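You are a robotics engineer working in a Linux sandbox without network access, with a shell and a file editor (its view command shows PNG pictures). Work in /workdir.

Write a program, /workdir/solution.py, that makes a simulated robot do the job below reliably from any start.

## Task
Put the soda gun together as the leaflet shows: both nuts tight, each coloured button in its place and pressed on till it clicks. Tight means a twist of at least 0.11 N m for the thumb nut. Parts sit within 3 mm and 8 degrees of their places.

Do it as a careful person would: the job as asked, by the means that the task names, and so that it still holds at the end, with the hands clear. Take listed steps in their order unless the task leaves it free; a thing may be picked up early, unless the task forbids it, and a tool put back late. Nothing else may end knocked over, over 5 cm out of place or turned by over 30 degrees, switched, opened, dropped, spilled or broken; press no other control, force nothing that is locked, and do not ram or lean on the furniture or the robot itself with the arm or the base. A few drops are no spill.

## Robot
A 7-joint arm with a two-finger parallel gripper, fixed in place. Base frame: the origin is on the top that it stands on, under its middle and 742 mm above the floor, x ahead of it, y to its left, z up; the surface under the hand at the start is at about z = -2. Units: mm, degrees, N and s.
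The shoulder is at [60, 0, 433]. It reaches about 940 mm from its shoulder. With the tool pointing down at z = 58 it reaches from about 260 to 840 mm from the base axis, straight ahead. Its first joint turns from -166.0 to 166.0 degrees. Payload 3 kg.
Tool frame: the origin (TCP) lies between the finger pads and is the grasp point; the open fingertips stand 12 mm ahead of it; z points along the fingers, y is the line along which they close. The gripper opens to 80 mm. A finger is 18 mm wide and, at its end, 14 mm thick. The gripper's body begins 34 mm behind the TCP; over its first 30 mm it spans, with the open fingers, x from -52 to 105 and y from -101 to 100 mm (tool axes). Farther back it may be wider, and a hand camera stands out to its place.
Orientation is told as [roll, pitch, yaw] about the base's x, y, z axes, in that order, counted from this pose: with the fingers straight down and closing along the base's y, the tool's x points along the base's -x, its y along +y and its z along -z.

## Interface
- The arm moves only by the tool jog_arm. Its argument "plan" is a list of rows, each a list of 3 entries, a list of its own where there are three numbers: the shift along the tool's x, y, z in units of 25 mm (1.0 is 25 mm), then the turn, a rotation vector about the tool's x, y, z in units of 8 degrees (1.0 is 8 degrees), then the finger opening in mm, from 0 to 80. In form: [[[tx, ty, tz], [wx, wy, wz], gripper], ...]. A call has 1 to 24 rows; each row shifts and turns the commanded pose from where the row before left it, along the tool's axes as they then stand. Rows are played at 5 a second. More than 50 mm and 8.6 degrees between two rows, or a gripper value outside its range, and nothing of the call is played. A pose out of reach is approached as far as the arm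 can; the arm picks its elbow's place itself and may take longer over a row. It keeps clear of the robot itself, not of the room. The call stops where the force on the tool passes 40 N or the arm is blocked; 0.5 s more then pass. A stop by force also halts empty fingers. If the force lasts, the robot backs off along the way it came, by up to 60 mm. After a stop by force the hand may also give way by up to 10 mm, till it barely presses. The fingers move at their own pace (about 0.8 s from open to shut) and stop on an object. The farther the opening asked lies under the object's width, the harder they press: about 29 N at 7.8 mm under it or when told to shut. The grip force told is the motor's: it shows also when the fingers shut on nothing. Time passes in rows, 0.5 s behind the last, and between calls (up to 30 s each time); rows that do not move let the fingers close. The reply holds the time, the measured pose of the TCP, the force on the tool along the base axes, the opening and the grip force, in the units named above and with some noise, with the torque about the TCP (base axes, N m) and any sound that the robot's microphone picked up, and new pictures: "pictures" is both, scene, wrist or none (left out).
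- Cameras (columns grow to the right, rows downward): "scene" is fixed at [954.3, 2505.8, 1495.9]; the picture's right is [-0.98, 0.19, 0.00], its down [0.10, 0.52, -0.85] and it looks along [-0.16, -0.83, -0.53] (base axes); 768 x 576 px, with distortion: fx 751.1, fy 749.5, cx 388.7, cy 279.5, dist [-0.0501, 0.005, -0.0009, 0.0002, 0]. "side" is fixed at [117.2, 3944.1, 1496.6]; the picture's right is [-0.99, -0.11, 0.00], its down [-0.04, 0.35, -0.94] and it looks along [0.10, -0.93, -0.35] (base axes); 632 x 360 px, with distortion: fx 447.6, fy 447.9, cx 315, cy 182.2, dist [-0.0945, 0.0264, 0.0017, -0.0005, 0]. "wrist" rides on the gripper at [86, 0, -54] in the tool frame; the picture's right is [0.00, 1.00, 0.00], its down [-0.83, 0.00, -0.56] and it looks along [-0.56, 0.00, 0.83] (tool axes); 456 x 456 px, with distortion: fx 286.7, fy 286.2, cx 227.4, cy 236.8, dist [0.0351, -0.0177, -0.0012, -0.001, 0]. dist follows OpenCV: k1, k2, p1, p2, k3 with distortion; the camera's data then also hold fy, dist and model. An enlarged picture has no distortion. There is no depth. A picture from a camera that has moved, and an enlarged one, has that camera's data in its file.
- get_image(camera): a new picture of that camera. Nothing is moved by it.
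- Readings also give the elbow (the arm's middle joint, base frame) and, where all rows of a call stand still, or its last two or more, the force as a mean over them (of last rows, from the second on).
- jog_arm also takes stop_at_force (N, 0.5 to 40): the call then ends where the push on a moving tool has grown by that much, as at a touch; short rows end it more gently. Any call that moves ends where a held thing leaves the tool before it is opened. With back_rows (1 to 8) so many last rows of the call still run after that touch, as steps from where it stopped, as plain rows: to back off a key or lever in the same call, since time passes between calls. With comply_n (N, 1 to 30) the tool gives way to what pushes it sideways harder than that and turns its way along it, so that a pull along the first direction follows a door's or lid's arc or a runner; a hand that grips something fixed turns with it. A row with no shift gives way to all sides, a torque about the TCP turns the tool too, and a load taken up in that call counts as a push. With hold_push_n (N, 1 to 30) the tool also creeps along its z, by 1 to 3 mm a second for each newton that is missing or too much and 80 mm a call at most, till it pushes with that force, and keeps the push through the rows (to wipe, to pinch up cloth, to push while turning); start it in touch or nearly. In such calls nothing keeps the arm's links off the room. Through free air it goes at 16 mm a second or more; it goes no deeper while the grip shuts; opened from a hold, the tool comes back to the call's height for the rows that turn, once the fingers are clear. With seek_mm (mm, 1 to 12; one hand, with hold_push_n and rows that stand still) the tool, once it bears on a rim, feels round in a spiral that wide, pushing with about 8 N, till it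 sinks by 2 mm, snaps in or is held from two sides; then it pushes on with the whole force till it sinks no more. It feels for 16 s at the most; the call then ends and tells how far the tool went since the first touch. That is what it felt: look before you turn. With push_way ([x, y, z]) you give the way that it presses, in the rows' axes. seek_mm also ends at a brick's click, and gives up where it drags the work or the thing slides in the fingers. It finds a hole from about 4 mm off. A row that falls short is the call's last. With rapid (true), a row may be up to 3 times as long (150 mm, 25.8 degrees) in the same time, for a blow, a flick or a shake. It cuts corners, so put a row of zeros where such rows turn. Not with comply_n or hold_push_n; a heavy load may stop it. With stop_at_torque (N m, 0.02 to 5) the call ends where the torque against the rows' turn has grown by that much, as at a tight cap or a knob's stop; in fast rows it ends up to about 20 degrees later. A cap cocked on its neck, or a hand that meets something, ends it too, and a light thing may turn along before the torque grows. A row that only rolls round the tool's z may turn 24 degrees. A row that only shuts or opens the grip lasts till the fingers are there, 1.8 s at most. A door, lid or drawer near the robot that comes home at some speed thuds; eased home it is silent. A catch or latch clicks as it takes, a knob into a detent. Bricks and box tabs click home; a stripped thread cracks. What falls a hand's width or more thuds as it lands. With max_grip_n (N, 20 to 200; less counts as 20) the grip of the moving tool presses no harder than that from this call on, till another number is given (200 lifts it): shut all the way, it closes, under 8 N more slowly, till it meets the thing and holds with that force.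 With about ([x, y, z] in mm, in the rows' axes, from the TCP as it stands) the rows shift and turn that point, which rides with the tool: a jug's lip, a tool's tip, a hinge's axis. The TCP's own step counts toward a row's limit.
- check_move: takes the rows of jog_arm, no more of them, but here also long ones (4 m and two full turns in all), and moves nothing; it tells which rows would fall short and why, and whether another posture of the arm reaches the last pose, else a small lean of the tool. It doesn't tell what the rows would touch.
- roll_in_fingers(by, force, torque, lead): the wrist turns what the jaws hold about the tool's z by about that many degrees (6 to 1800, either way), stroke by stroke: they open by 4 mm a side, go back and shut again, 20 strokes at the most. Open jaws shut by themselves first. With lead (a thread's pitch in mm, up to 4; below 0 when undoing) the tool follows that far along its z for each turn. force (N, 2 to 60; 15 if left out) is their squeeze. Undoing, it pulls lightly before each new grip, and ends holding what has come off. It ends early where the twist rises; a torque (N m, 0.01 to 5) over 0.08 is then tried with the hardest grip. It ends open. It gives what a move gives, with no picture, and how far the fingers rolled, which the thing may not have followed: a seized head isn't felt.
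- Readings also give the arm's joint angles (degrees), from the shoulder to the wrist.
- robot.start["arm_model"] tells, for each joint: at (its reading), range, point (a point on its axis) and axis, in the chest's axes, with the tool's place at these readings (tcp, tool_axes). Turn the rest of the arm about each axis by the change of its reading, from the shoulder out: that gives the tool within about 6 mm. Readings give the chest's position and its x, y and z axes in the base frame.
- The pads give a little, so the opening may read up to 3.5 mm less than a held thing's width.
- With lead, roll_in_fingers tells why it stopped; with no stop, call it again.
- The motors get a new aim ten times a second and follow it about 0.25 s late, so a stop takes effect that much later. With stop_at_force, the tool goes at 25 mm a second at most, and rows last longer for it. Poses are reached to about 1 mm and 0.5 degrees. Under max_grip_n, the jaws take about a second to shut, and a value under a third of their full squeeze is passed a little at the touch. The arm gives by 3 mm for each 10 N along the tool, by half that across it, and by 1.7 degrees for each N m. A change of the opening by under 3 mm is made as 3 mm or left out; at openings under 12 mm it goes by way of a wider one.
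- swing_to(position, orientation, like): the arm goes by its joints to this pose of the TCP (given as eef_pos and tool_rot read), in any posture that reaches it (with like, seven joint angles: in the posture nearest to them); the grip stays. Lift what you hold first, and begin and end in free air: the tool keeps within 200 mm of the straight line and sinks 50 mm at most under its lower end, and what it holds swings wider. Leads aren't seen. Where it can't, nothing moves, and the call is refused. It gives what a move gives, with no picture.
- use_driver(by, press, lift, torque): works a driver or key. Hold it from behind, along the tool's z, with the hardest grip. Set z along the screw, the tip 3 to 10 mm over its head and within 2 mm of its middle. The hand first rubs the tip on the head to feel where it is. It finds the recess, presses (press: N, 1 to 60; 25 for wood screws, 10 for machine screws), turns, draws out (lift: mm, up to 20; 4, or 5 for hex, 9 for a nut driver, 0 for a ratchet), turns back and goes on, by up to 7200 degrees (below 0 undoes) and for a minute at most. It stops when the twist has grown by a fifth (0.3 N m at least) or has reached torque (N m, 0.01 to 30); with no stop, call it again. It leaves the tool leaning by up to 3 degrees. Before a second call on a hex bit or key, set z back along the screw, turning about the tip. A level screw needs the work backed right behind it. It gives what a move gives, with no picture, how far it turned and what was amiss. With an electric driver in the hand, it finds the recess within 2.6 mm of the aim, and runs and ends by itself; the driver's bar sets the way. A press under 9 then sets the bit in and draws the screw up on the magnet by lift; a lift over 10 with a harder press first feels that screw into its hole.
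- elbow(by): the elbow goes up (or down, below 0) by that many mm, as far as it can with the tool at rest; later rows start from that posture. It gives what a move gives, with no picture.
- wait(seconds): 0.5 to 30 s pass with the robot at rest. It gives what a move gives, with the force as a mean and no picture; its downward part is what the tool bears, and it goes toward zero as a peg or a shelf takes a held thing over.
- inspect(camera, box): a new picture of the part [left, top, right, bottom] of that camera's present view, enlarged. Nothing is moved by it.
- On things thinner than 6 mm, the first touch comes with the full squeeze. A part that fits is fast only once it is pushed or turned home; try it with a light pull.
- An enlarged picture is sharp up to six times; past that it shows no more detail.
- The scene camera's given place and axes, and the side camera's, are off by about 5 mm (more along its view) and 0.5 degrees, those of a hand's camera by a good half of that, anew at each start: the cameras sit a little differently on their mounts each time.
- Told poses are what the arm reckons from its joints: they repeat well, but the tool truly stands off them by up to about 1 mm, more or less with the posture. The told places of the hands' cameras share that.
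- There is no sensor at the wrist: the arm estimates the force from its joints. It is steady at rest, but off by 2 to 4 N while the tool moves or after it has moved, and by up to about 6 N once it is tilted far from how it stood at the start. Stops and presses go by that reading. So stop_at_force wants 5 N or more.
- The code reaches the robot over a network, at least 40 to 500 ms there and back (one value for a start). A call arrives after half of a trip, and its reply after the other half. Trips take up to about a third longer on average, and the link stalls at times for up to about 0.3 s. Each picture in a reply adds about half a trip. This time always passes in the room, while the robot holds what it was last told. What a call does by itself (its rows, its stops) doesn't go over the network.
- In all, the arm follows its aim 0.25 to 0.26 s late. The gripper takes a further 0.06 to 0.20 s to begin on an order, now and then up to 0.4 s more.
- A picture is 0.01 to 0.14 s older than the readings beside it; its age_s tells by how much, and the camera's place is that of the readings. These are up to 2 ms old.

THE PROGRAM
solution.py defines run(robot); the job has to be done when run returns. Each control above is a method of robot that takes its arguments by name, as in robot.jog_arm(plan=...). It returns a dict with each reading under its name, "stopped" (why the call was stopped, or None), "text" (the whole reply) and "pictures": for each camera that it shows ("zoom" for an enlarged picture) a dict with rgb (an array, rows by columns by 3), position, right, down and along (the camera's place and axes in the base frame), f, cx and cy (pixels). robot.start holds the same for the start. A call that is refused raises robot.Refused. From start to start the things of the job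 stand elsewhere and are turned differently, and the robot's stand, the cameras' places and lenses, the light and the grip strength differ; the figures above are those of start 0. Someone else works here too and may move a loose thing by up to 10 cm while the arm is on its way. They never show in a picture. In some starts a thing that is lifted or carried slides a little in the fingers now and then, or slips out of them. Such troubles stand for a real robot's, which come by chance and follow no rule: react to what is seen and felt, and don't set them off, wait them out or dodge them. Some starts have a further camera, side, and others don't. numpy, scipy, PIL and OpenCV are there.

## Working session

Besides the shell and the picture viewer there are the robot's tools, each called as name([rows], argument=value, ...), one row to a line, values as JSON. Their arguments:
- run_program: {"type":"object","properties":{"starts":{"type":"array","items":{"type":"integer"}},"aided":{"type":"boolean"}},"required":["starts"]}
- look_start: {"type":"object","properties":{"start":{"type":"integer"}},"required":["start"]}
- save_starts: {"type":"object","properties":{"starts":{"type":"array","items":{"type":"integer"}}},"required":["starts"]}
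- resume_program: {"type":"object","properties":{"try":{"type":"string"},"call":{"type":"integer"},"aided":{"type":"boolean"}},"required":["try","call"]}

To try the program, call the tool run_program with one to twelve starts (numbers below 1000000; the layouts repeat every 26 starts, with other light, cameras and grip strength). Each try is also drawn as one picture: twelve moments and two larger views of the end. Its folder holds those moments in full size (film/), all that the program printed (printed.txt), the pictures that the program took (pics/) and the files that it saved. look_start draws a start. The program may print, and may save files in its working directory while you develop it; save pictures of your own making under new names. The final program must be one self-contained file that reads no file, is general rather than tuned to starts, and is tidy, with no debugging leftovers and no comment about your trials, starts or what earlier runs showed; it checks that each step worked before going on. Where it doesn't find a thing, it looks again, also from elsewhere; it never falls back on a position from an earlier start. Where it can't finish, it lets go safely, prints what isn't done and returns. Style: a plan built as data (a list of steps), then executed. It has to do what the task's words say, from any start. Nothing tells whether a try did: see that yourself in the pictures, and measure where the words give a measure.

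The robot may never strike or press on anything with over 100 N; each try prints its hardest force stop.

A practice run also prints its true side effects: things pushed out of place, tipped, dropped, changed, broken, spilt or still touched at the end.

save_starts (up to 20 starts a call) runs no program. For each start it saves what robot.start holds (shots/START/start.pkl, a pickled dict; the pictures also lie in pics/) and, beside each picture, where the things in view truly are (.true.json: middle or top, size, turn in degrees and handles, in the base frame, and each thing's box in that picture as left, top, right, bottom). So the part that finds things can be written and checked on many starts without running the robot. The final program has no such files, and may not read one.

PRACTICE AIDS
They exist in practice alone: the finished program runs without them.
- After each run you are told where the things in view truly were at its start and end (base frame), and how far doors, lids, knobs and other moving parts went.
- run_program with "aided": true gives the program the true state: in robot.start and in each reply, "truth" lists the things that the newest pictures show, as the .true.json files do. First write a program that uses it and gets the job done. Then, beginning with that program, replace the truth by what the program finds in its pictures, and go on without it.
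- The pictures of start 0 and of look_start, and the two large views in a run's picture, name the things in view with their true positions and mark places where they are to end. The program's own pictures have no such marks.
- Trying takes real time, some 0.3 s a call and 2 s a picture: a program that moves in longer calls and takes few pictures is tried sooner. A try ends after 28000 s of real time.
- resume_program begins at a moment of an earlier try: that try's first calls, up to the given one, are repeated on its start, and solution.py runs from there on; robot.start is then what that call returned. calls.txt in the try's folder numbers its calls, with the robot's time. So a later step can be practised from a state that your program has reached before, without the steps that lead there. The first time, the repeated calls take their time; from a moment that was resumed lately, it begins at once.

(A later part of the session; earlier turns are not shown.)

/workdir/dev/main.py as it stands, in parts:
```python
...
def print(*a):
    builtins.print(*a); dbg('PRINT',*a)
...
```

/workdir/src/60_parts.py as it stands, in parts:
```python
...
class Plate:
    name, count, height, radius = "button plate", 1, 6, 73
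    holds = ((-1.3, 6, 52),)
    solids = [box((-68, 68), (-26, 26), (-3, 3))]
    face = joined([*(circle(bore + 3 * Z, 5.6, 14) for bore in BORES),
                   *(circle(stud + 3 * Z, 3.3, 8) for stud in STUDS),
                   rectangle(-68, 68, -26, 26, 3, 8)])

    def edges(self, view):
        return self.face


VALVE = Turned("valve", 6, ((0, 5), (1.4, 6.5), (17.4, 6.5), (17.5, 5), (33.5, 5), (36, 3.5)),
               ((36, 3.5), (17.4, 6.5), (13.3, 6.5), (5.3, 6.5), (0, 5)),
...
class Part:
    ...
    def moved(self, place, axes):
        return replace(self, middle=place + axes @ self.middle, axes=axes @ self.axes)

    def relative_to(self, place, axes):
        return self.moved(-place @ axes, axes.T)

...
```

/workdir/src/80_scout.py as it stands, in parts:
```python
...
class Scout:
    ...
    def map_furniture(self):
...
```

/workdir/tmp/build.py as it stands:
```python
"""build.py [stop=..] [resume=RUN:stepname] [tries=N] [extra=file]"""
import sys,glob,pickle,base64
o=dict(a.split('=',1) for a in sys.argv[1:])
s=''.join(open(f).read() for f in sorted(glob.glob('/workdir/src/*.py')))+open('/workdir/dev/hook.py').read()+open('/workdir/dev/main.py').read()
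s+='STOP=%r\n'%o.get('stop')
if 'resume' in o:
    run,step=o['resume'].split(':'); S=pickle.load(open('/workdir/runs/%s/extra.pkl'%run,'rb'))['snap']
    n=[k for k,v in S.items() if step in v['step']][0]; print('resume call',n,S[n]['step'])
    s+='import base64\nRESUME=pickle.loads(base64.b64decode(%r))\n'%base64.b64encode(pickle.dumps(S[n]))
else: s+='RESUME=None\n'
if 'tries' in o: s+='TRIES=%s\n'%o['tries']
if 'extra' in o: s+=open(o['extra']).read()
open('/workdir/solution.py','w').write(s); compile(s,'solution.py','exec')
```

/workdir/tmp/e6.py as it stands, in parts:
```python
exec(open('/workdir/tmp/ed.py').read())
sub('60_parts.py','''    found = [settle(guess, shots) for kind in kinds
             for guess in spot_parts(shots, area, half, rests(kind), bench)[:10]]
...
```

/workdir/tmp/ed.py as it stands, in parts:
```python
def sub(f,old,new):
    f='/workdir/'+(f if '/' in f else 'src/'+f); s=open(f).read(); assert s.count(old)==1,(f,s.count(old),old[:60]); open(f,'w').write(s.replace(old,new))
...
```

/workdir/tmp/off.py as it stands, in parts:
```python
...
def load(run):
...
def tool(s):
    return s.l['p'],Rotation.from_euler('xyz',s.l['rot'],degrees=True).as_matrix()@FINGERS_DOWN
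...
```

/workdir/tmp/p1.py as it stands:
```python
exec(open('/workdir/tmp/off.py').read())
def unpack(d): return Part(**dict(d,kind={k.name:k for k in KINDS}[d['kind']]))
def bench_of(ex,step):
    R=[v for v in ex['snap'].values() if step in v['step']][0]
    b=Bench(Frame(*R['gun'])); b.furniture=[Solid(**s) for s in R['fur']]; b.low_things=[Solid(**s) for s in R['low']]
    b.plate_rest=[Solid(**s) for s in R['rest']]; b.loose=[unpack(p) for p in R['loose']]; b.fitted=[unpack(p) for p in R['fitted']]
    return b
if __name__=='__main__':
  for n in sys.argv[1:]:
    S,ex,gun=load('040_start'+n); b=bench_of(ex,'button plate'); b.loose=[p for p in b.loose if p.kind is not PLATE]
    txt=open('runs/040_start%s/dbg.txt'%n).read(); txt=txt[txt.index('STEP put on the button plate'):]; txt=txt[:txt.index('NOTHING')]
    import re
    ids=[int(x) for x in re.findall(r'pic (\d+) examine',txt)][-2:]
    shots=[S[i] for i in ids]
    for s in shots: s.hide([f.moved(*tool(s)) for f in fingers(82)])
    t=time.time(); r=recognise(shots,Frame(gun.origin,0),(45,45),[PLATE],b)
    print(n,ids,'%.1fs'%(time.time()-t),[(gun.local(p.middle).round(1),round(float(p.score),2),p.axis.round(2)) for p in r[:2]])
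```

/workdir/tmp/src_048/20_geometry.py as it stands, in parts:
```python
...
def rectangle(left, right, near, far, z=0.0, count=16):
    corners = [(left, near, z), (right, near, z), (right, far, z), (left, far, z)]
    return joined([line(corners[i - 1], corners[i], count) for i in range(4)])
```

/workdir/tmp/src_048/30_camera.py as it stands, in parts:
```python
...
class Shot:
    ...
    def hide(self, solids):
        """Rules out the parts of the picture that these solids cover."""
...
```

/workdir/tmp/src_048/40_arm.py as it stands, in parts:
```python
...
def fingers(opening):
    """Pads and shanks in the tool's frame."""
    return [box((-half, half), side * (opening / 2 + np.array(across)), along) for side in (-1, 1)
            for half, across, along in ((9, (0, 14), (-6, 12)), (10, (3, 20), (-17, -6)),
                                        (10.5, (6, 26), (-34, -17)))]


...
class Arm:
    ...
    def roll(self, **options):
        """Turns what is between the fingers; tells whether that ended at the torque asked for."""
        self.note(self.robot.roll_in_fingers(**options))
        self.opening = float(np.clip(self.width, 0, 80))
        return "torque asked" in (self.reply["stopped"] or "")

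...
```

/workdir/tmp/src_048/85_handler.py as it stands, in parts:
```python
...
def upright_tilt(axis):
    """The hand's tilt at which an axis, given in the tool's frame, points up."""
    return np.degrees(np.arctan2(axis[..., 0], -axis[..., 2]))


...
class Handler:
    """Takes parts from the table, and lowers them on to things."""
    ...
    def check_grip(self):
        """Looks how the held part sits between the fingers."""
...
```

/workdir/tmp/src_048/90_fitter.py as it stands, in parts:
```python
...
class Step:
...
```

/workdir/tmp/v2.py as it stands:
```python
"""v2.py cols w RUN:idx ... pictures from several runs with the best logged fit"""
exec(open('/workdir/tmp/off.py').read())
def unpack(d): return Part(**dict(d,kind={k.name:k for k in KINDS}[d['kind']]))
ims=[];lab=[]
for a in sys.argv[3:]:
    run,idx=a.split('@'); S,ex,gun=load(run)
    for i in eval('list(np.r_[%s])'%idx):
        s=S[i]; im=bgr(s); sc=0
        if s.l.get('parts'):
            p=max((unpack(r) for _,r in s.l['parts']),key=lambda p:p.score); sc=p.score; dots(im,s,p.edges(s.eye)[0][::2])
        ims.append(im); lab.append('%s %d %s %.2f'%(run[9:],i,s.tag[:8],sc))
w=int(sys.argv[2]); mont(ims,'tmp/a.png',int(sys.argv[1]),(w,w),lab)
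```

```bash
cd /workdir && python3 tmp/v2.py 2 600 049_start396@103,104; grep -h "^< check_grip" runs/04[3-9]*/dbg.txt | python3 -c "
import sys,re,numpy as np
A=np.array([[float(x) for x in re.search(r'\[(.*)\]',l).group(1).split()] for l in sys.stdin if '[' in l]); print(len(A),np.sort(abs(A[:,1]))[-20:])"
```

```text
550 [0.6 0.6 0.6 0.6 0.6 0.6 0.6 0.6 0.6 0.7 0.7 0.7 0.7 0.8 0.8 0.8 0.8 0.9
 4.4 7.4]
```

View /workdir/tmp/a.png

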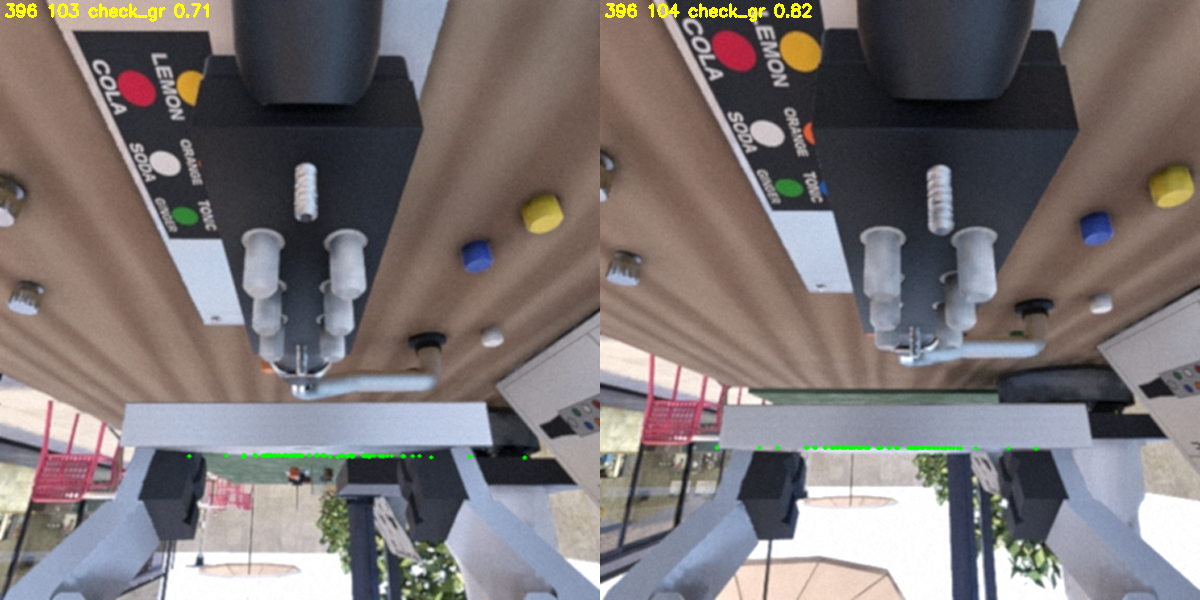

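```bash
cd /workdir && cat > tmp/e7.py <<'E'
exec(open('/workdir/tmp/ed.py').read())
sub('60_parts.py','''                   rectangle(-68, 68, -26, 26, 3, 8)])

    def edges(self, view):
        return self.face
''','''                   rectangle(-68, 68, -26, 26, 3, 8)])
    end = np.roll(rectangle(-26, 26, -3, 3, 68, 12), 1, axis=2)

    def edges(self, view):
        """Those of its face, or of its near end if it is seen edge on."""
        return self.face if view[2] > 0.15 else self.end * np.copysign(1, view[0])
''')
E
python3 tmp/e7.py; cat > tmp/g9.py <<'E'
__name__='x'
exec(open('/workdir/tmp/p1.py').read())
from types import SimpleNamespace as NS
import os
for run in sorted(glob.glob('runs/04[0389]*')):
    S,ex,gun=load('/workdir/'+run)
    for i,s in enumerate(S):
        if s.tag=='check_grip' and s._l.get('parts') and s._l['parts'][0][0]['kind']=='button plate':
            s.eye; place,axes=tool(s); a,b=(unpack(x).relative_to(place,axes) for x in s.l['parts'][0])
            s.hide([f.moved(place,axes) for f in fingers(s.l['width']+2)])
            h=NS(arm=NS(place=place,axes=axes,shoot=lambda *k:s),pilot=NS(held=a))
            try: Handler.check_grip(h); r=h.pilot.held; txt='%s %.1f s%.2f'%(r.middle,upright_tilt(r.axis),r.score)
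            except Trouble as e: txt=str(e); r=None
            if r is None or norm(r.middle-b.middle)>0.1 or upright_tilt(a.axis)<-10: print(run[5:],i,'prior',a.middle,'%.1f'%upright_tilt(a.axis),'old',b.middle,'%.1f s%.2f'%(upright_tilt(b.axis),b.score),'new',txt)
E
python3 tmp/g9.py
```

```text
043_start388 88 prior [-18.55  -0.1   18.36] -15.0 old [-18.85  -0.17  18.44] -14.9 s0.73 new [-18.85  -0.17  18.44] -14.9 s0.73
049_start396 103 prior [-14.18  -0.3   22.81] -27.9 old [-12.65   7.35  24.77] -35.5 s0.71 new the button plate does not sit well in the fingers
049_start396 104 prior [-12.59   7.41  24.66] -35.6 old [-12.15  -4.39  26.61] -36.4 s0.82 new the button plate does not sit well in the fingers
049_start403 131 prior [54.81  0.    7.96] -1.4 old [54.81  0.    7.96] -1.4 s0.68 new the button plate does not sit well in the fingers
049_start414 87 prior [-18.11  -0.28  18.55] -15.0 old [-20.04  -0.74  19.07] -14.6 s0.69 new [-20.04  -0.74  19.07] -14.6 s0.69
```

```bash
cd /workdir && sed -n '/STEP put on the yellow/,$p' runs/048_start393/dbg.txt | sed -n 8,20p | cut -c1-130; cat > tmp/r393.py <<'E'

_make_plan=make_plan
def make_plan():
    p=_make_plan(); i=[s.name for s in p].index('put on the yellow button')
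    return [Step('put on the yellow button',lambda f:f.scout.map_furniture())]+p[i:i+2]
E
python3 tmp/build.py tries=4 "resume=048_start393:put on the yellow" extra=tmp/r393.py
```

```text
   #602 pic 116 look_again
< look_again button+1 [-208.6 -178.9  -63.2] s0.70
   #603 1282.4 jog2 g34  [574.9, 340.5, 70.1] [0.1, -0.1, 58.6] F [-1.0, 0.2, -1.6] Tz 0.06 w 33.6 0.2 q [32, 47, 0, 107, 0, 25, -
   #604 1285.1 jog2 g34 {'stop_at_force': 12} [574.7, 341.0, 18.5] [0.1, 0.0, 58.6] F [-2.1, -0.2, -0.8] Tz 0.03 w 33.6 0.1 q [32,
   #605 1286.4 jog3 g34 {'stop_at_force': 12} [574.0, 340.5, 14.3] [0.1, 0.0, 58.6] F [-1.9, -0.5, -1.6] Tz -0.01 w 33.6 0.1 q [32
   #606 1287.8 jog2 g0  [574.0, 340.7, 14.5] [0.1, 0.0, 58.6] F [-1.8, -0.4, -1.5] Tz -0.01 w 0.0 21.7 q [32, 55, 0, 102, -1, 22, 
   #607 1289.3 jog2 g34  [574.0, 340.6, 14.4] [0.1, 0.0, 58.6] F [-1.9, -0.5, -1.6] Tz -0.01 w 33.9 0.3 q [32, 55, 0, 102, -1, 22,
PRINT put on the yellow button: the fingers missed the button
> recover
   #608 1290.4 jog2 g34  [574.0, 340.6, 14.4] [0.1, 0.0, 58.6] F [-1.8, -0.4, -1.6] Tz -0.02 w 33.9 0.1 q [32, 55, 0, 102, -1, 22,
   #609 1293.2 jog6 g34 {'stop_at_force': 25} [574.3, 340.8, 70.2] [0.1, 0.0, 58.6] F [-1.5, -1.0, -2.8] Tz -0.1 w 33.9 0.1 q [32,
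> examine button+1 [-208.8 -178.8  -60. ] s1.00
   #610 1294.9 jog2 g80  [574.3, 340.8, 70.1] [0.1, 0.0, 58.6] F [-1.5, -1.0, -2.8] Tz -0.11 w 80.0 0.0 q [32, 47, 0, 107, -1, 25,
resume call 597 put on the yellow button
```

resume_program(try="048_start393", call=609, aided=true)

```text
start 393: the program ran to its end; ended at 1402 s after 71 calls; force stops 0; side effects: none; picture: runs/050_start393/film.png
truly, at the start (base frame, mm): valve middle [399.0, 287.0, 17.0], turned 96.0 degrees; valve middle [229.0, 178.0, 17.0], turned -87.0 degrees; valve middle [413.0, 327.0, 17.0], turned -105.0 degrees; valve middle [294.0, 206.0, 20.0], turned -53.0 degrees; valve middle [82.0, 344.0, 17.0], turned 131.0 degrees; button plate middle [212.0, 304.0, 17.0], turned 5.0 degrees; thumb nut middle [560.0, 84.0, 9.0], turned -109.0 degrees; thumb nut middle [335.0, 312.0, 9.0], turned -146.0 degrees; red button middle [734.0, 188.0, 6.0], turned -148.0 degrees; yellow button middle [574.0, 342.0, 6.0], turned -79.0 degrees; white button middle [375.0, 43.0, 6.0], turned -171.0 degrees; orange button middle [729.0, 310.0, 6.0], turned -121.0 degrees; green button middle [479.0, 310.0, 6.0], turned -85.0 degrees; blue button middle [388.0, 1.0, 6.0], turned -110.0 degrees
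truly, at the end (base frame, mm): valve middle [361.0, 155.0, 69.0], turned -47.0 degrees; valve middle [389.0, 180.0, 69.0], turned 77.0 degrees; valve middle [334.0, 156.0, 69.0], turned 166.0 degrees; valve middle [362.0, 180.0, 69.0], turned -132.0 degrees; valve middle [388.0, 154.0, 69.0], turned 162.0 degrees; button plate middle [361.0, 168.0, 72.0], turned -1.0 degrees; thumb nut middle [417.0, 167.0, 85.0], turned -110.0 degrees; thumb nut middle [305.0, 169.0, 85.0], turned -153.0 degrees; red button middle [734.0, 188.0, 6.0], turned -148.0 degrees; yellow button middle [334.0, 182.0, 86.0], turned -26.0 degrees; white button middle [375.0, 43.0, 6.0], turned -171.0 degrees; orange button middle [729.0, 310.0, 6.0], turned -121.0 degrees; green button middle [479.0, 310.0, 6.0], turned -85.0 degrees; blue button middle [388.0, 1.0, 6.0], turned -110.0 degrees; plate rest middle [212.0, 304.0, 6.0], turned 5.0 degrees; valve stand middle [131.0, 163.0, 6.0], turned -1.0 degrees
put on the yellow button: the button is no longer where it was
The soda gun is put together.
```

```bash
cd /workdir && cat src/*.py > solution.py && cp solution.py tmp/final_051.py && cp -r src tmp/src_051 && python3 -c "
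import ast,re,collections
s=open('solution.py').read(); t=ast.parse(s)
c=collections.Counter(re.findall(r'[A-Za-z_]\w*',s))
names={n.name for n in ast.walk(t) if isinstance(n,(ast.FunctionDef,ast.ClassDef))}|{n.id for n in ast.walk(t) if isinstance(n,ast.Name)}|{(a.asname or a.name) for n in ast.walk(t) if isinstance(n,(ast.Import,ast.ImportFrom)) for a in n.names}
print('used once:',[n for n in names if c[n]==1 and n not in dir(__builtins__)])
import solution; print(len(solution.make_plan()),'steps')
"; wc -l solution.py; awk 'length>100' solution.py; grep -n "truth\|open(\|pickle\|dbg\|print(" solution.py; grep -n "#" solution.py | grep -v -- "-----"
```

```text
used once: []
27 steps
1892 solution.py
1880:            print(f"{step.name}: {setback}")
1890:            print("Not done: " + "; ".join(left.name for left in plan[index:]))
1892:    print("The soda gun is put together.")
288:LEVERS = np.array([1, 1, 1, 0.7, 0.4, 0.4, 0.15])  # how much each joint moves the hand
692:# The height of the plate's middle and its lean: lying flat, on its rest, on the valves, or propped.
769:FAINT, FAIR = 0.24, 0.3  # scores
978:TUB_CORNER = box((325, 700), (-520, -275), (0, 110))  # of the table, kept for the soaking tub
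980:# Ever wider ways round: least height, least and greatest radius, share of the tilt that is kept.
1047:        self.held = None  # the part between the fingers, in the tool's frame
1251:        self.last_seen = []  # parts that were lost from sight, as they were last known
1358:REST_TILTS = (-28, 52)  # at which the hand can set a part on the table
1359:# Ways out of a grip: first backward and upward by these, then straight up.
1361:# What it costs to hold a part so that it is upright at that tilt; the dear ones need a second grip.
1364:# What it costs to close the fingers that far askew to a part on its side; at 90 they take its ends.
1366:# With what opening, and where across the fingertips, a part is touched to shift it; best first.
1427:        costs += np.inf  # so steep that the fingers would flip it
1444:        self.way_out, self.clear_height = [], None  # back to free air: through these poses, then up
1445:        self.attempts = np.zeros((0, 5))  # the poses at which grips missed and drags ended
1665:TIGHT = 0.11  # N m
1706:        self.offered = {}  # the part that was last carried toward each seat
```

run_program(starts=[532,533,534,535,536,537,538,539,540,541,542,543])

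```text
start 532: the program ran to its end; ended at 1553 s after 751 calls; force stops 0; side effects: none; picture: runs/051_start532/film.png
truly, at the start (base frame, mm): valve middle [351.0, -421.0, 8.0], turned 20.0 degrees; valve middle [148.0, -621.0, 8.0], turned -151.0 degrees; valve middle [303.0, -411.0, 8.0], turned -153.0 degrees; valve middle [65.0, -595.0, 8.0], turned 38.0 degrees; valve middle [344.0, -526.0, 8.0], turned -126.0 degrees; valve middle [188.0, -428.0, 11.0], turned -102.0 degrees; button plate middle [195.0, -710.0, 8.0], turned 157.0 degrees; thumb nut middle [9.0, -469.0, 0.0], turned 54.0 degrees; thumb nut middle [59.0, -501.0, 0.0], turned 100.0 degrees; red button middle [3.0, -305.0, -3.0], turned -41.0 degrees; yellow button middle [252.0, -317.0, -3.0], turned 1.0 degrees; white button middle [49.0, -288.0, -3.0], turned -27.0 degrees; orange button middle [153.0, -293.0, -3.0], turned -65.0 degrees; green button middle [218.0, -373.0, -3.0], turned -153.0 degrees; blue button middle [18.0, -540.0, -3.0], turned -95.0 degrees
truly, at the end (base frame, mm): 
The soda gun is put together.

start 533: the program ran to its end; ended at 1465 s after 724 calls; force stops 0; side effects: none; picture: runs/051_start533/film.png
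truly, at the start (base frame, mm): valve middle [846.0, 149.0, 16.0], turned -2.0 degrees; valve middle [800.0, 183.0, 16.0], turned 130.0 degrees; valve middle [860.0, 203.0, 16.0], turned -124.0 degrees; valve middle [540.0, 372.0, 16.0], turned -158.0 degrees; valve middle [747.0, 44.0, 16.0], turned -110.0 degrees; valve middle [644.0, 217.0, 16.0], turned 163.0 degrees; button plate middle [681.0, 121.0, 14.0], turned 164.0 degrees; thumb nut middle [576.0, 176.0, 8.0], turned 9.0 degrees; thumb nut middle [194.0, 420.0, 8.0], turned -169.0 degrees; red button middle [330.0, 140.0, 5.0], turned 122.0 degrees; yellow button middle [317.0, 263.0, 5.0], turned 32.0 degrees; white button middle [417.0, 191.0, 5.0], turned 150.0 degrees; orange button middle [388.0, 463.0, 5.0], turned 168.0 degrees; green button middle [192.0, 326.0, 5.0], turned 148.0 degrees; blue button middle [333.0, 303.0, 5.0], turned 157.0 degrees; leaflet middle [482.0, -78.0, 121.0], turned 172.0 degrees
truly, at the end (base frame, mm): button plate middle [583.0, 273.0, 71.0], turned -179.0 degrees; thumb nut middle [526.0, 273.0, 84.0], turned -65.0 degrees; thumb nut middle [638.0, 273.0, 84.0], turned -177.0 degrees; red button middle [609.0, 286.0, 85.0], turned -111.0 degrees; yellow button middle [609.0, 261.0, 85.0], turned 67.0 degrees; white button middle [582.0, 286.0, 85.0], turned -25.0 degrees; orange button middle [583.0, 260.0, 85.0], turned -108.0 degrees; green button middle [555.0, 286.0, 85.0], turned -176.0 degrees; blue button middle [556.0, 260.0, 85.0], turned 2.0 degrees; plate rest middle [681.0, 121.0, 5.0], turned 164.0 degrees; leaflet middle [482.0, -78.0, 121.0], turned 172.0 degrees; valve stand middle [812.0, 284.0, 5.0], turned -180.0 degrees
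The soda gun is put together.

start 534: the program ran to its end; ended at 1540 s after 795 calls; force stops 0; side effects: none; picture: runs/051_start534/film.png
truly, at the start (base frame, mm): 
truly, at the end (base frame, mm): 
put on the blue button: stopped in row 6: the held thing left the tool; the commanded pose is now the measured one
put on the blue button: no clear way was found
The soda gun is put together.

start 535: the program ran to its end; ended at 1563 s after 785 calls; force stops 0; side effects: none; picture: runs/051_start535/film.png
truly, at the start (base frame, mm): valve middle [586.0, 469.0, 8.0], turned 142.0 degrees; valve middle [766.0, 435.0, 8.0], turned 42.0 degrees; valve middle [805.0, 301.0, 8.0], turned -116.0 degrees; valve middle [527.0, 66.0, 8.0], turned -70.0 degrees; valve middle [516.0, 322.0, 11.0], turned 27.0 degrees; valve middle [615.0, 304.0, -3.0], turned -46.0 degrees; button plate middle [694.0, 239.0, 7.0], turned -130.0 degrees; thumb nut middle [501.0, 16.0, 0.0], turned 103.0 degrees; thumb nut middle [631.0, 108.0, 0.0], turned 64.0 degrees; red button middle [371.0, 262.0, -3.0], turned -176.0 degrees; yellow button middle [492.0, 95.0, -3.0], turned 113.0 degrees; white button middle [316.0, 196.0, -3.0], turned -126.0 degrees; orange button middle [541.0, 126.0, -3.0], turned 53.0 degrees; green button middle [393.0, 311.0, -3.0], turned -67.0 degrees; blue button middle [201.0, -20.0, -3.0], turned -128.0 degrees; plate rest middle [694.0, 239.0, -3.0], turned -130.0 degrees
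truly, at the end (base frame, mm): 
put on thumb nut 2: the fingers missed the thumb nut
The soda gun is put together.

start 536: the program ran to its end; ended at 1388 s after 742 calls; force stops 0; side effects: none; picture: runs/051_start536/film.png
truly, at the start (base frame, mm): valve middle [533.0, 330.0, 17.0], turned -42.0 degrees; valve middle [775.0, 351.0, 17.0], turned -83.0 degrees; valve middle [453.0, 366.0, 17.0], turned 139.0 degrees; valve middle [502.0, 525.0, 17.0], turned -11.0 degrees; valve middle [599.0, 135.0, 17.0], turned 37.0 degrees; button plate middle [676.0, 230.0, 15.0], turned -110.0 degrees; thumb nut middle [472.0, 67.0, 8.0], turned -132.0 degrees; thumb nut middle [522.0, 138.0, 8.0], turned 75.0 degrees; red button middle [584.0, 13.0, 5.0], turned -40.0 degrees; yellow button middle [259.0, 174.0, 5.0], turned -46.0 degrees; white button middle [382.0, -91.0, 5.0], turned -131.0 degrees; orange button middle [454.0, -2.0, 5.0], turned 144.0 degrees; green button middle [333.0, 287.0, 5.0], turned -73.0 degrees; blue button middle [560.0, 62.0, 5.0], turned 163.0 degrees; leaflet middle [748.0, -11.0, 139.0], turned -128.0 degrees
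truly, at the end (base frame, mm): valve middle [451.0, 204.0, 69.0], turned -138.0 degrees; valve middle [489.0, 208.0, 69.0], turned -23.0 degrees; valve middle [469.0, 225.0, 69.0], turned -44.0 degrees; button plate middle [461.0, 196.0, 72.0], turned -131.0 degrees; thumb nut middle [497.0, 238.0, 84.0], turned 173.0 degrees; thumb nut middle [424.0, 153.0, 84.0], turned 93.0 degrees; red button middle [469.0, 225.0, 86.0], turned -1.0 degrees; yellow button middle [489.0, 208.0, 86.0], turned -8.0 degrees; white button middle [451.0, 204.0, 86.0], turned -75.0 degrees; orange button middle [471.0, 187.0, 86.0], turned 149.0 degrees; green button middle [434.0, 184.0, 86.0], turned -68.0 degrees; blue button middle [454.0, 167.0, 86.0], turned -21.0 degrees; leaflet middle [748.0, -11.0, 139.0], turned -128.0 degrees; plate rest middle [676.0, 230.0, 6.0], turned -110.0 degrees; valve stand middle [615.0, 363.0, 6.0], turned -128.0 degrees
The soda gun is put together.

start 537: the program ran to its end; ended at 1592 s after 785 calls; force stops 0; side effects: none; picture: runs/051_start537/film.png
truly, at the start (base frame, mm): valve middle [536.0, 552.0, 9.0], turned 21.0 degrees; valve middle [601.0, 206.0, 9.0], turned 143.0 degrees; valve middle [418.0, 238.0, 12.0], turned 0.0 degrees; valve middle [613.0, 152.0, 9.0], turned 6.0 degrees; valve middle [376.0, 401.0, 9.0], turned -50.0 degrees; valve middle [505.0, 221.0, 12.0], turned -89.0 degrees; button plate middle [733.0, 321.0, 8.0], turned -146.0 degrees; thumb nut middle [466.0, 418.0, 1.0], turned 146.0 degrees; thumb nut middle [407.0, 82.0, 1.0], turned -45.0 degrees; red button middle [384.0, -8.0, -2.0], turned -26.0 degrees; yellow button middle [469.0, 117.0, -2.0], turned 64.0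 degrees; white button middle [523.0, 4.0, -2.0], turned -174.0 degrees; orange button middle [242.0, 323.0, -2.0], turned -166.0 degrees; green button middle [330.0, 123.0, -2.0], turned -31.0 degrees; blue button middle [437.0, 356.0, -2.0], turned 47.0 degrees; leaflet middle [755.0, -2.0, 126.0], turned -134.0 degrees
truly, at the end (base frame, mm): button plate middle [531.0, 298.0, 64.0], turned -130.0 degrees; thumb nut middle [566.0, 340.0, 77.0], turned 121.0 degrees; thumb nut middle [495.0, 254.0, 77.0], turned -64.0 degrees; red button middle [538.0, 326.0, 78.0], turned -27.0 degrees; yellow button middle [558.0, 309.0, 78.0], turned 152.0 degrees; white button middle [521.0, 305.0, 78.0], turned -170.0 degrees; orange button middle [541.0, 289.0, 78.0], turned -160.0 degrees; green button middle [504.0, 285.0, 78.0], turned 67.0 degrees; blue button middle [524.0, 268.0, 78.0], turned 72.0 degrees; leaflet middle [755.0, -2.0, 126.0], turned -134.0 degrees; plate rest middle [733.0, 321.0, -2.0], turned -145.0 degrees; valve stand middle [670.0, 480.0, -2.0], turned -130.0 degrees
put on the yellow button: the button had to be shifted clear first
The soda gun is put together.

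start 538: the program ran to its end; ended at 1470 s after 822 calls; force stops 0; side effects: none; picture: runs/051_start538/film.png
truly, at the start (base frame, mm): valve middle [757.0, 337.0, 15.0], turned 113.0 degrees; valve middle [645.0, 500.0, 15.0], turned -175.0 degrees; valve middle [486.0, 324.0, 15.0], turned -29.0 degrees; valve middle [493.0, 447.0, 15.0], turned 151.0 degrees; valve middle [554.0, 420.0, 15.0], turned -84.0 degrees; valve middle [481.0, 232.0, 18.0], turned -104.0 degrees; button plate middle [642.0, 102.0, 13.0], turned -122.0 degrees; thumb nut middle [351.0, 241.0, 6.0], turned -78.0 degrees; thumb nut middle [224.0, 42.0, 6.0], turned 155.0 degrees; red button middle [470.0, -27.0, 3.0], turned 83.0 degrees; yellow button middle [357.0, 173.0, 3.0], turned -171.0 degrees; white button middle [324.0, -19.0, 3.0], turned -155.0 degrees; orange button middle [347.0, -242.0, 3.0], turned 31.0 degrees; green button middle [237.0, 185.0, 3.0], turned -117.0 degrees; blue button middle [504.0, -61.0, 3.0], turned 87.0 degrees
truly, at the end (base frame, mm): valve middle [513.0, 180.0, 67.0], turned -158.0 degrees; valve middle [476.0, 176.0, 67.0], turned -175.0 degrees; valve middle [495.0, 159.0, 67.0], turned 147.0 degrees; valve middle [493.0, 196.0, 67.0], turned 19.0 degrees; valve middle [458.0, 155.0, 67.0], turned 126.0 degrees; button plate middle [485.0, 167.0, 70.0], turned -131.0 degrees; thumb nut middle [449.0, 125.0, 82.0], turned -48.0 degrees; thumb nut middle [522.0, 210.0, 82.0], turned 142.0 degrees; red button middle [493.0, 196.0, 83.0], turned 79.0 degrees; yellow button middle [513.0, 180.0, 83.0], turned -35.0 degrees; white button middle [476.0, 176.0, 83.0], turned -62.0 degrees; orange button middle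 [495.0, 159.0, 83.0], turned 126.0 degrees; green button middle [458.0, 155.0, 83.0], turned 117.0 degrees; blue button middle [477.0, 139.0, 83.0], turned 122.0 degrees; plate rest middle [642.0, 102.0, 3.0], turned -122.0 degrees; leaflet middle [760.0, -55.0, 122.0], turned -121.0 degrees
put in valve 6: the held thing left the tool; the commanded pose is now the measured one
put on the green button: no clear way was found
The soda gun is put together.

start 539: the program ran to its end; ended at 1361 s after 732 calls; force stops 0; side effects: none; picture: runs/051_start539/film.png
truly, at the start (base frame, mm): valve middle [191.0, 698.0, 11.0], turned -54.0 degrees; valve middle [182.0, 462.0, 14.0], turned 31.0 degrees; valve middle [405.0, 380.0, 11.0], turned 121.0 degrees; valve middle [387.0, 449.0, 11.0], turned -90.0 degrees; valve middle [296.0, 504.0, 14.0], turned -46.0 degrees; valve middle [349.0, 490.0, 11.0], turned 155.0 degrees; button plate middle [389.0, 615.0, 10.0], turned -65.0 degrees; thumb nut middle [438.0, 324.0, 2.0], turned -160.0 degrees; thumb nut middle [259.0, 235.0, 2.0], turned -88.0 degrees; red button middle [272.0, 106.0, -1.0], turned 157.0 degrees; yellow button middle [165.0, 263.0, -1.0], turned 151.0 degrees; white button middle [199.0, 154.0, -1.0], turned -170.0 degrees; orange button middle [349.0, 87.0, -1.0], turned 127.0 degrees; green button middle [433.0, 159.0, -1.0], turned 81.0 degrees; blue button middle [298.0, 162.0, -1.0], turned -92.0 degrees
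truly, at the end (base frame, mm): button plate middle [258.0, 473.0, 66.0], turned -95.0 degrees; thumb nut middle [264.0, 528.0, 78.0], turned -145.0 degrees; thumb nut middle [253.0, 417.0, 78.0], turned -112.0 degrees; red button middle [248.0, 500.0, 79.0], turned 154.0 degrees; yellow button middle [273.0, 498.0, 79.0], turned -94.0 degrees; white button middle [245.0, 474.0, 79.0], turned -175.0 degrees; orange button middle [271.0, 471.0, 79.0], turned -138.0 degrees; green button middle [242.0, 447.0, 79.0], turned 57.0 degrees; blue button middle [269.0, 444.0, 79.0], turned -176.0 degrees; plate rest middle [389.0, 615.0, 0.0], turned -65.0 degrees; leaflet middle [624.0, 515.0, 131.0], turned -96.0 degrees; valve stand middle [270.0, 702.0, 0.0], turned -96.0 degrees
The soda gun is put together.

start 540: the program ran to its end; ended at 1409 s after 748 calls; force stops 0; side effects: none; picture: runs/051_start540/film.png
truly, at the start (base frame, mm): valve middle [166.0, 692.0, 10.0], turned 70.0 degrees; valve middle [434.0, 663.0, 10.0], turned 98.0 degrees; valve middle [448.0, 713.0, 10.0], turned -48.0 degrees; valve middle [165.0, 389.0, 10.0], turned -174.0 degrees; valve middle [198.0, 670.0, 10.0], turned -180.0 degrees; valve middle [403.0, 704.0, 10.0], turned -71.0 degrees; button plate middle [454.0, 529.0, 9.0], turned -65.0 degrees; thumb nut middle [141.0, 436.0, 1.0], turned -81.0 degrees; thumb nut middle [308.0, 195.0, 1.0], turned -2.0 degrees; red button middle [329.0, 133.0, -2.0], turned -76.0 degrees; yellow button middle [187.0, 246.0, -2.0], turned 70.0 degrees; white button middle [418.0, 424.0, -2.0], turned 38.0 degrees; orange button middle [227.0, 244.0, -2.0], turned 63.0 degrees; green button middle [470.0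, 286.0, -2.0], turned 160.0 degrees; blue button middle [377.0, 358.0, -2.0], turned -70.0 degrees; plate rest middle [454.0, 529.0, -1.0], turned -65.0 degrees
truly, at the end (base frame, mm): valve middle [286.0, 432.0, 62.0], turned 78.0 degrees; valve middle [319.0, 483.0, 62.0], turned 98.0 degrees; valve middle [312.0, 430.0, 62.0], turned -19.0 degrees; valve middle [316.0, 456.0, 62.0], turned -170.0 degrees; valve middle [289.0, 459.0, 62.0], turned 26.0 degrees; valve middle [292.0, 486.0, 62.0], turned 76.0 degrees; button plate middle [302.0, 458.0, 65.0], turned -97.0 degrees; thumb nut middle [309.0, 513.0, 77.0], turned -89.0 degrees; thumb nut middle [295.0, 402.0, 77.0], turned -27.0 degrees; red button middle [292.0, 486.0, 78.0], turned 91.0 degrees; yellow button middle [319.0, 483.0, 78.0], turned -164.0 degrees; white button middle [289.0, 459.0, 78.0], turned -127.0 degrees; orange button middle [316.0, 456.0, 78.0], turned 38.0 degrees; green button middle [286.0, 432.0, 78.0], turned -134.0 degrees; blue button middle [312.0, 430.0, 78.0], turned -174.0 degrees; plate rest middle [454.0, 529.0, -1.0], turned -65.0 degrees
put on thumb nut 2: the thumb nut is no longer where it was
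The soda gun is put together.

start 541: the program ran to its end; ended at 1403 s after 739 calls; force stops 0; side effects: none; picture: runs/051_start541/film.png
truly, at the start (base frame, mm): 
truly, at the end (base frame, mm): 
The soda gun is put together.

start 542: the program ran to its end; ended at 1401 s after 738 calls; force stops 0; side effects: none; picture: runs/051_start542/film.png
truly, at the start (base frame, mm): valve middle [574.0, -366.0, 16.0], turned 173.0 degrees; valve middle [392.0, -375.0, 16.0], turned -151.0 degrees; valve middle [441.0, -321.0, 16.0], turned 78.0 degrees; valve middle [538.0, -385.0, 16.0], turned -25.0 degrees; valve middle [566.0, -116.0, 16.0], turned 38.0 degrees; valve middle [864.0, -269.0, 16.0], turned 36.0 degrees; button plate middle [679.0, -331.0, 14.0], turned -173.0 degrees; thumb nut middle [481.0, -347.0, 7.0], turned -143.0 degrees; thumb nut middle [313.0, -379.0, 7.0], turned -124.0 degrees; red button middle [139.0, -304.0, 4.0], turned 66.0 degrees; yellow button middle [223.0, -102.0, 4.0], turned 47.0 degrees; white button middle [197.0, -254.0, 4.0], turned -76.0 degrees; orange button middle [539.0, -336.0, 4.0], turned 176.0 degrees; green button middle [219.0, -54.0, 4.0], turned 110.0 degrees; blue button middle [501.0, -405.0, 4.0], turned -153.0 degrees
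truly, at the end (base frame, mm): button plate middle [499.0, -240.0, 71.0], turned 180.0 degrees; thumb nut middle [553.0, -240.0, 83.0], turned 162.0 degrees; thumb nut middle [441.0, -240.0, 83.0], turned -112.0 degrees; red button middle [525.0, -228.0, 85.0], turned 103.0 degrees; yellow button middle [525.0, -253.0, 85.0], turned 131.0 degrees; white button middle [498.0, -227.0, 85.0], turned -62.0 degrees; orange button middle [498.0, -253.0, 85.0], turned 101.0 degrees; green button middle [471.0, -227.0, 85.0], turned -16.0 degrees; blue button middle [471.0, -253.0, 85.0], turned 32.0 degrees; leaflet middle [522.0, -580.0, 136.0], turned -177.0 degrees; plate rest middle [679.0, -331.0, 4.0], turned -173.0 degrees; valve stand middle [727.0, -231.0, 5.0], turned 180.0 degrees
The soda gun is put together.

start 543: the program ran to its end; ended at 2011 s after 1035 calls; force stops 0; side effects: none; picture: runs/051_start543/film.png
truly, at the start (base frame, mm): valve middle [782.0, 441.0, 10.0], turned -25.0 degrees; valve middle [528.0, 490.0, 10.0], turned 121.0 degrees; valve middle [488.0, 383.0, 13.0], turned -2.0 degrees; valve middle [506.0, 535.0, 10.0], turned -98.0 degrees; valve middle [613.0, 350.0, -2.0], turned 40.0 degrees; valve middle [433.0, 450.0, 10.0], turned -121.0 degrees; button plate middle [710.0, 368.0, 9.0], turned -103.0 degrees; thumb nut middle [509.0, 231.0, 1.0], turned -114.0 degrees; thumb nut middle [647.0, 225.0, 1.0], turned -50.0 degrees; yellow button middle [606.0, 267.0, -2.0], turned 102.0 degrees; white button middle [404.0, 70.0, -2.0], turned -160.0 degrees; orange button middle [643.0, 161.0, -2.0], turned -21.0 degrees; leaflet middle [793.0, 128.0, 129.0], turned -128.0 degrees; plate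 rest middle [710.0, 368.0, -1.0], turned -103.0 degrees
truly, at the end (base frame, mm): button plate middle [503.0, 335.0, 65.0], turned -130.0 degrees; thumb nut middle [466.0, 291.0, 77.0], turned -76.0 degrees; thumb nut middle [538.0, 377.0, 77.0], turned -3.0 degrees; red button middle [510.0, 364.0, 79.0], turned 72.0 degrees; yellow button middle [530.0, 347.0, 79.0], turned 84.0 degrees; white button middle [493.0, 343.0, 79.0], turned 123.0 degrees; orange button middle [513.0, 326.0, 79.0], turned 24.0 degrees; green button middle [475.0, 322.0, 79.0], turned 100.0 degrees; blue button middle [496.0, 305.0, 79.0], turned 120.0 degrees; plate rest middle [710.0, 368.0, -1.0], turned -103.0 degrees; valve stand middle [642.0, 517.0, -1.0], turned -130.0 degrees; leaflet middle [793.0, 128.0, 129.0], turned -128.0 degrees
put on the button plate: the held thing left the tool; the commanded pose is now the measured one
put on the button plate: the button plate had to be shifted clear first
put on the button plate: the button plate had to be shifted clear first
put on the button plate: the button plate had to be shifted clear first
put on the button plate: the button plate had to be shifted clear first
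put on the button plate: the button plate had to be shifted clear first
put on the button plate: the button plate had to be shifted clear first
put on the button plate: the button plate had to be shifted clear first
put on the button plate: the button plate had to be shifted clear first
put on the button plate: the button plate had to be shifted clear first
put on thumb nut 1: the thumb nut is no longer where it was
put on the yellow button: the button is no longer where it was
The soda gun is put together.
```

```bash
cd /workdir; cat tmp/ends.py; python3 tmp/ends.py 051_start532 051_start534 051_start535 051_start541
```

```text
import sys
from PIL import Image, ImageDraw
runs=sys.argv[1:]; cols=min(len(runs),3); out=Image.new('RGB',(400*cols,400*((len(runs)+cols-1)//cols)))
for i,r in enumerate(runs):
    im=Image.open('/workdir/runs/%s/film.png'%r).convert('RGB').crop((760,600,1160,1000)); ImageDraw.Draw(im).text((4,385),r,fill=(255,255,0)); out.paste(im,(400*(i%cols),400*(i//cols)))
out.save('/workdir/tmp/a.png')
```

View /workdir/tmp/a.png

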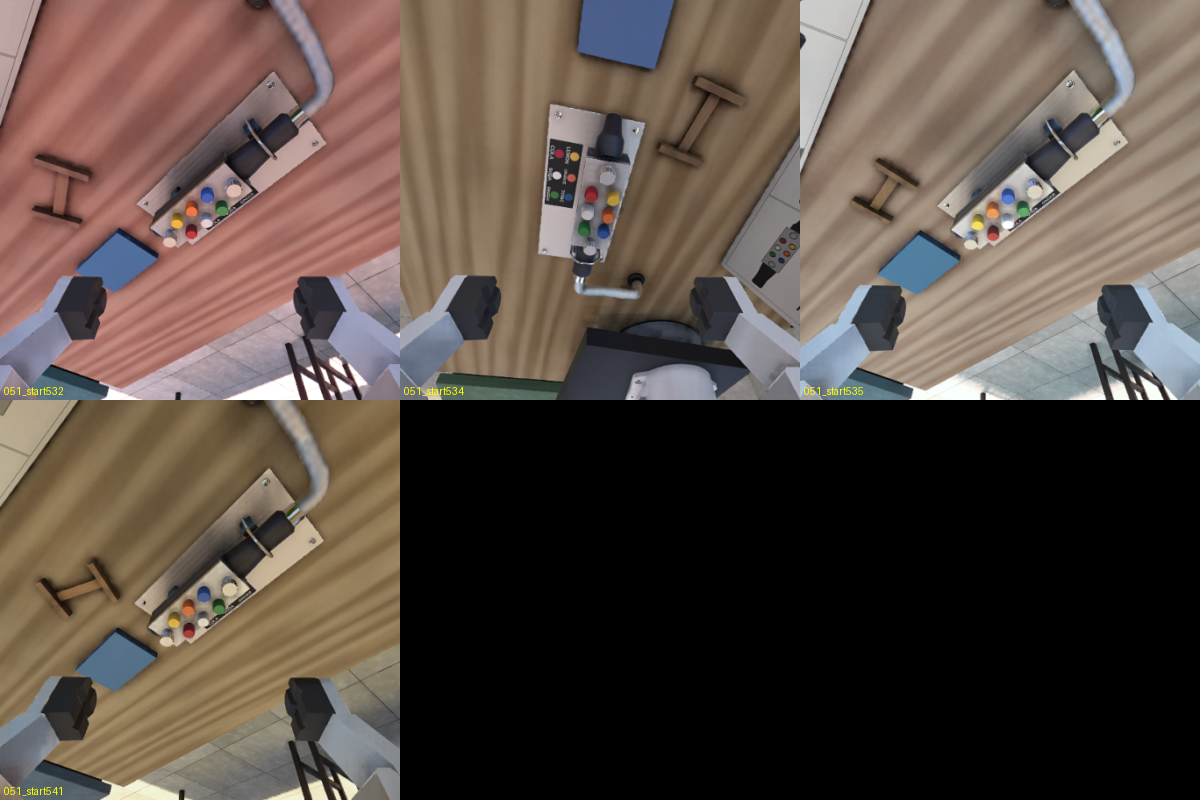

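```bash
cd /workdir && cmp solution.py tmp/final_051.py && echo same && wc -l solution.py && python3 -m py_compile solution.py && echo compiles && grep -nE "truth|open\(|imwrite|pickle|np\.save|np\.load|imread" solution.py | head; grep -n "torque" solution.py | head -30; ls runs | tail -14
```

```text
same
1892 solution.py
compiles
502:        """Turns what is between the fingers; tells whether that ended at the torque asked for."""
505:        return "torque asked" in (self.reply["stopped"] or "")
1808:            firm = self.arm.roll(by=900, lead=0.8, torque=TIGHT + 0.03)
1822:        firm = arm.roll(by=360, force=40, torque=TIGHT + 0.015)
049_start416
050_start393
051_start532
051_start533
051_start534
051_start535
051_start536
051_start537
051_start538
051_start539
051_start540
051_start541
051_start542
051_start543
```

```bash
cd /workdir && for d in runs/051_*; do echo "== $d"; tail -n 6 $d/printed.txt; done
```

```text
== runs/051_start532
The soda gun is put together.
== runs/051_start533
The soda gun is put together.
== runs/051_start534
put on the blue button: stopped in row 6: the held thing left the tool; the commanded pose is now the measured one
put on the blue button: no clear way was found
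The soda gun is put together.
== runs/051_start535
put on thumb nut 2: the fingers missed the thumb nut
The soda gun is put together.
== runs/051_start536
The soda gun is put together.
== runs/051_start537
put on the yellow button: the button had to be shifted clear first
The soda gun is put together.
== runs/051_start538
put in valve 6: the held thing left the tool; the commanded pose is now the measured one
put on the green button: no clear way was found
The soda gun is put together.
== runs/051_start539
The soda gun is put together.
== runs/051_start540
put on thumb nut 2: the thumb nut is no longer where it was
The soda gun is put together.
== runs/051_start541
The soda gun is put together.
== runs/051_start542
The soda gun is put together.
== runs/051_start543
put on the button plate: the button plate had to be shifted clear first
put on the button plate: the button plate had to be shifted clear first
put on the button plate: the button plate had to be shifted clear first
put on thumb nut 1: the thumb nut is no longer where it was
put on the yellow button: the button is no longer where it was
The soda gun is put together.
```

```bash
cd /workdir && cat runs/051_start543/printed.txt; grep -n "^TIGHT" solution.py; sed -n 1795,1830p solution.py
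```

```text
put on the button plate: the held thing left the tool; the commanded pose is now the measured one
put on the button plate: the button plate had to be shifted clear first
put on the button plate: the button plate had to be shifted clear first
put on the button plate: the button plate had to be shifted clear first
put on the button plate: the button plate had to be shifted clear first
put on the button plate: the button plate had to be shifted clear first
put on the button plate: the button plate had to be shifted clear first
put on the button plate: the button plate had to be shifted clear first
put on the button plate: the button plate had to be shifted clear first
put on the button plate: the button plate had to be shifted clear first
put on thumb nut 1: the thumb nut is no longer where it was
put on the yellow button: the button is no longer where it was
The soda gun is put together.
1665:TIGHT = 0.11  # N m
        return pose

    def run_down(self, seat):
        """Rolls the nut down its stud, till it is seen on the plate and the twist has risen."""
        firm, rest = False, FITTINGS[NUT].rest
        for _ in range(8):
            height = self.height_on(seat, 1.5 if firm else rest)
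            if firm and height <= 1.5:
                return
            if height > rest:
                self.bench.fitted.pop()
                self.put_on(seat)
            self.reach_down(self.seated(seat).at(15 + np.clip(height, 0, 5) / 2), 32)
            firm = self.arm.roll(by=900, lead=0.8, torque=TIGHT + 0.03)
            self.arm.wind_back()
            self.handler.rise()
        raise Trouble("the nut does not go down")

    def tighten(self, seat):
        """Turns the nut on with the hardest grip till the fingers slip, then tries its twist."""
        arm = self.arm
        self.reach_down(self.seated(seat).at(14.2), 29)
        for _ in range(4):
            arm.wind_back()
            arm.grip(0)
            arm.twist(180)
            arm.grip(29)
        firm = arm.roll(by=360, force=40, torque=TIGHT + 0.015)
        self.handler.rise()
        if not firm:
            raise Trouble("the nut is not tight yet")

    def press(self, seat):
        """Presses the button on with the shut fingers, and listens for its click."""
        self.arm.heard = ""
        pose = self.reach_down(self.seated(seat).at(BUTTON.height + 6), 0)
```

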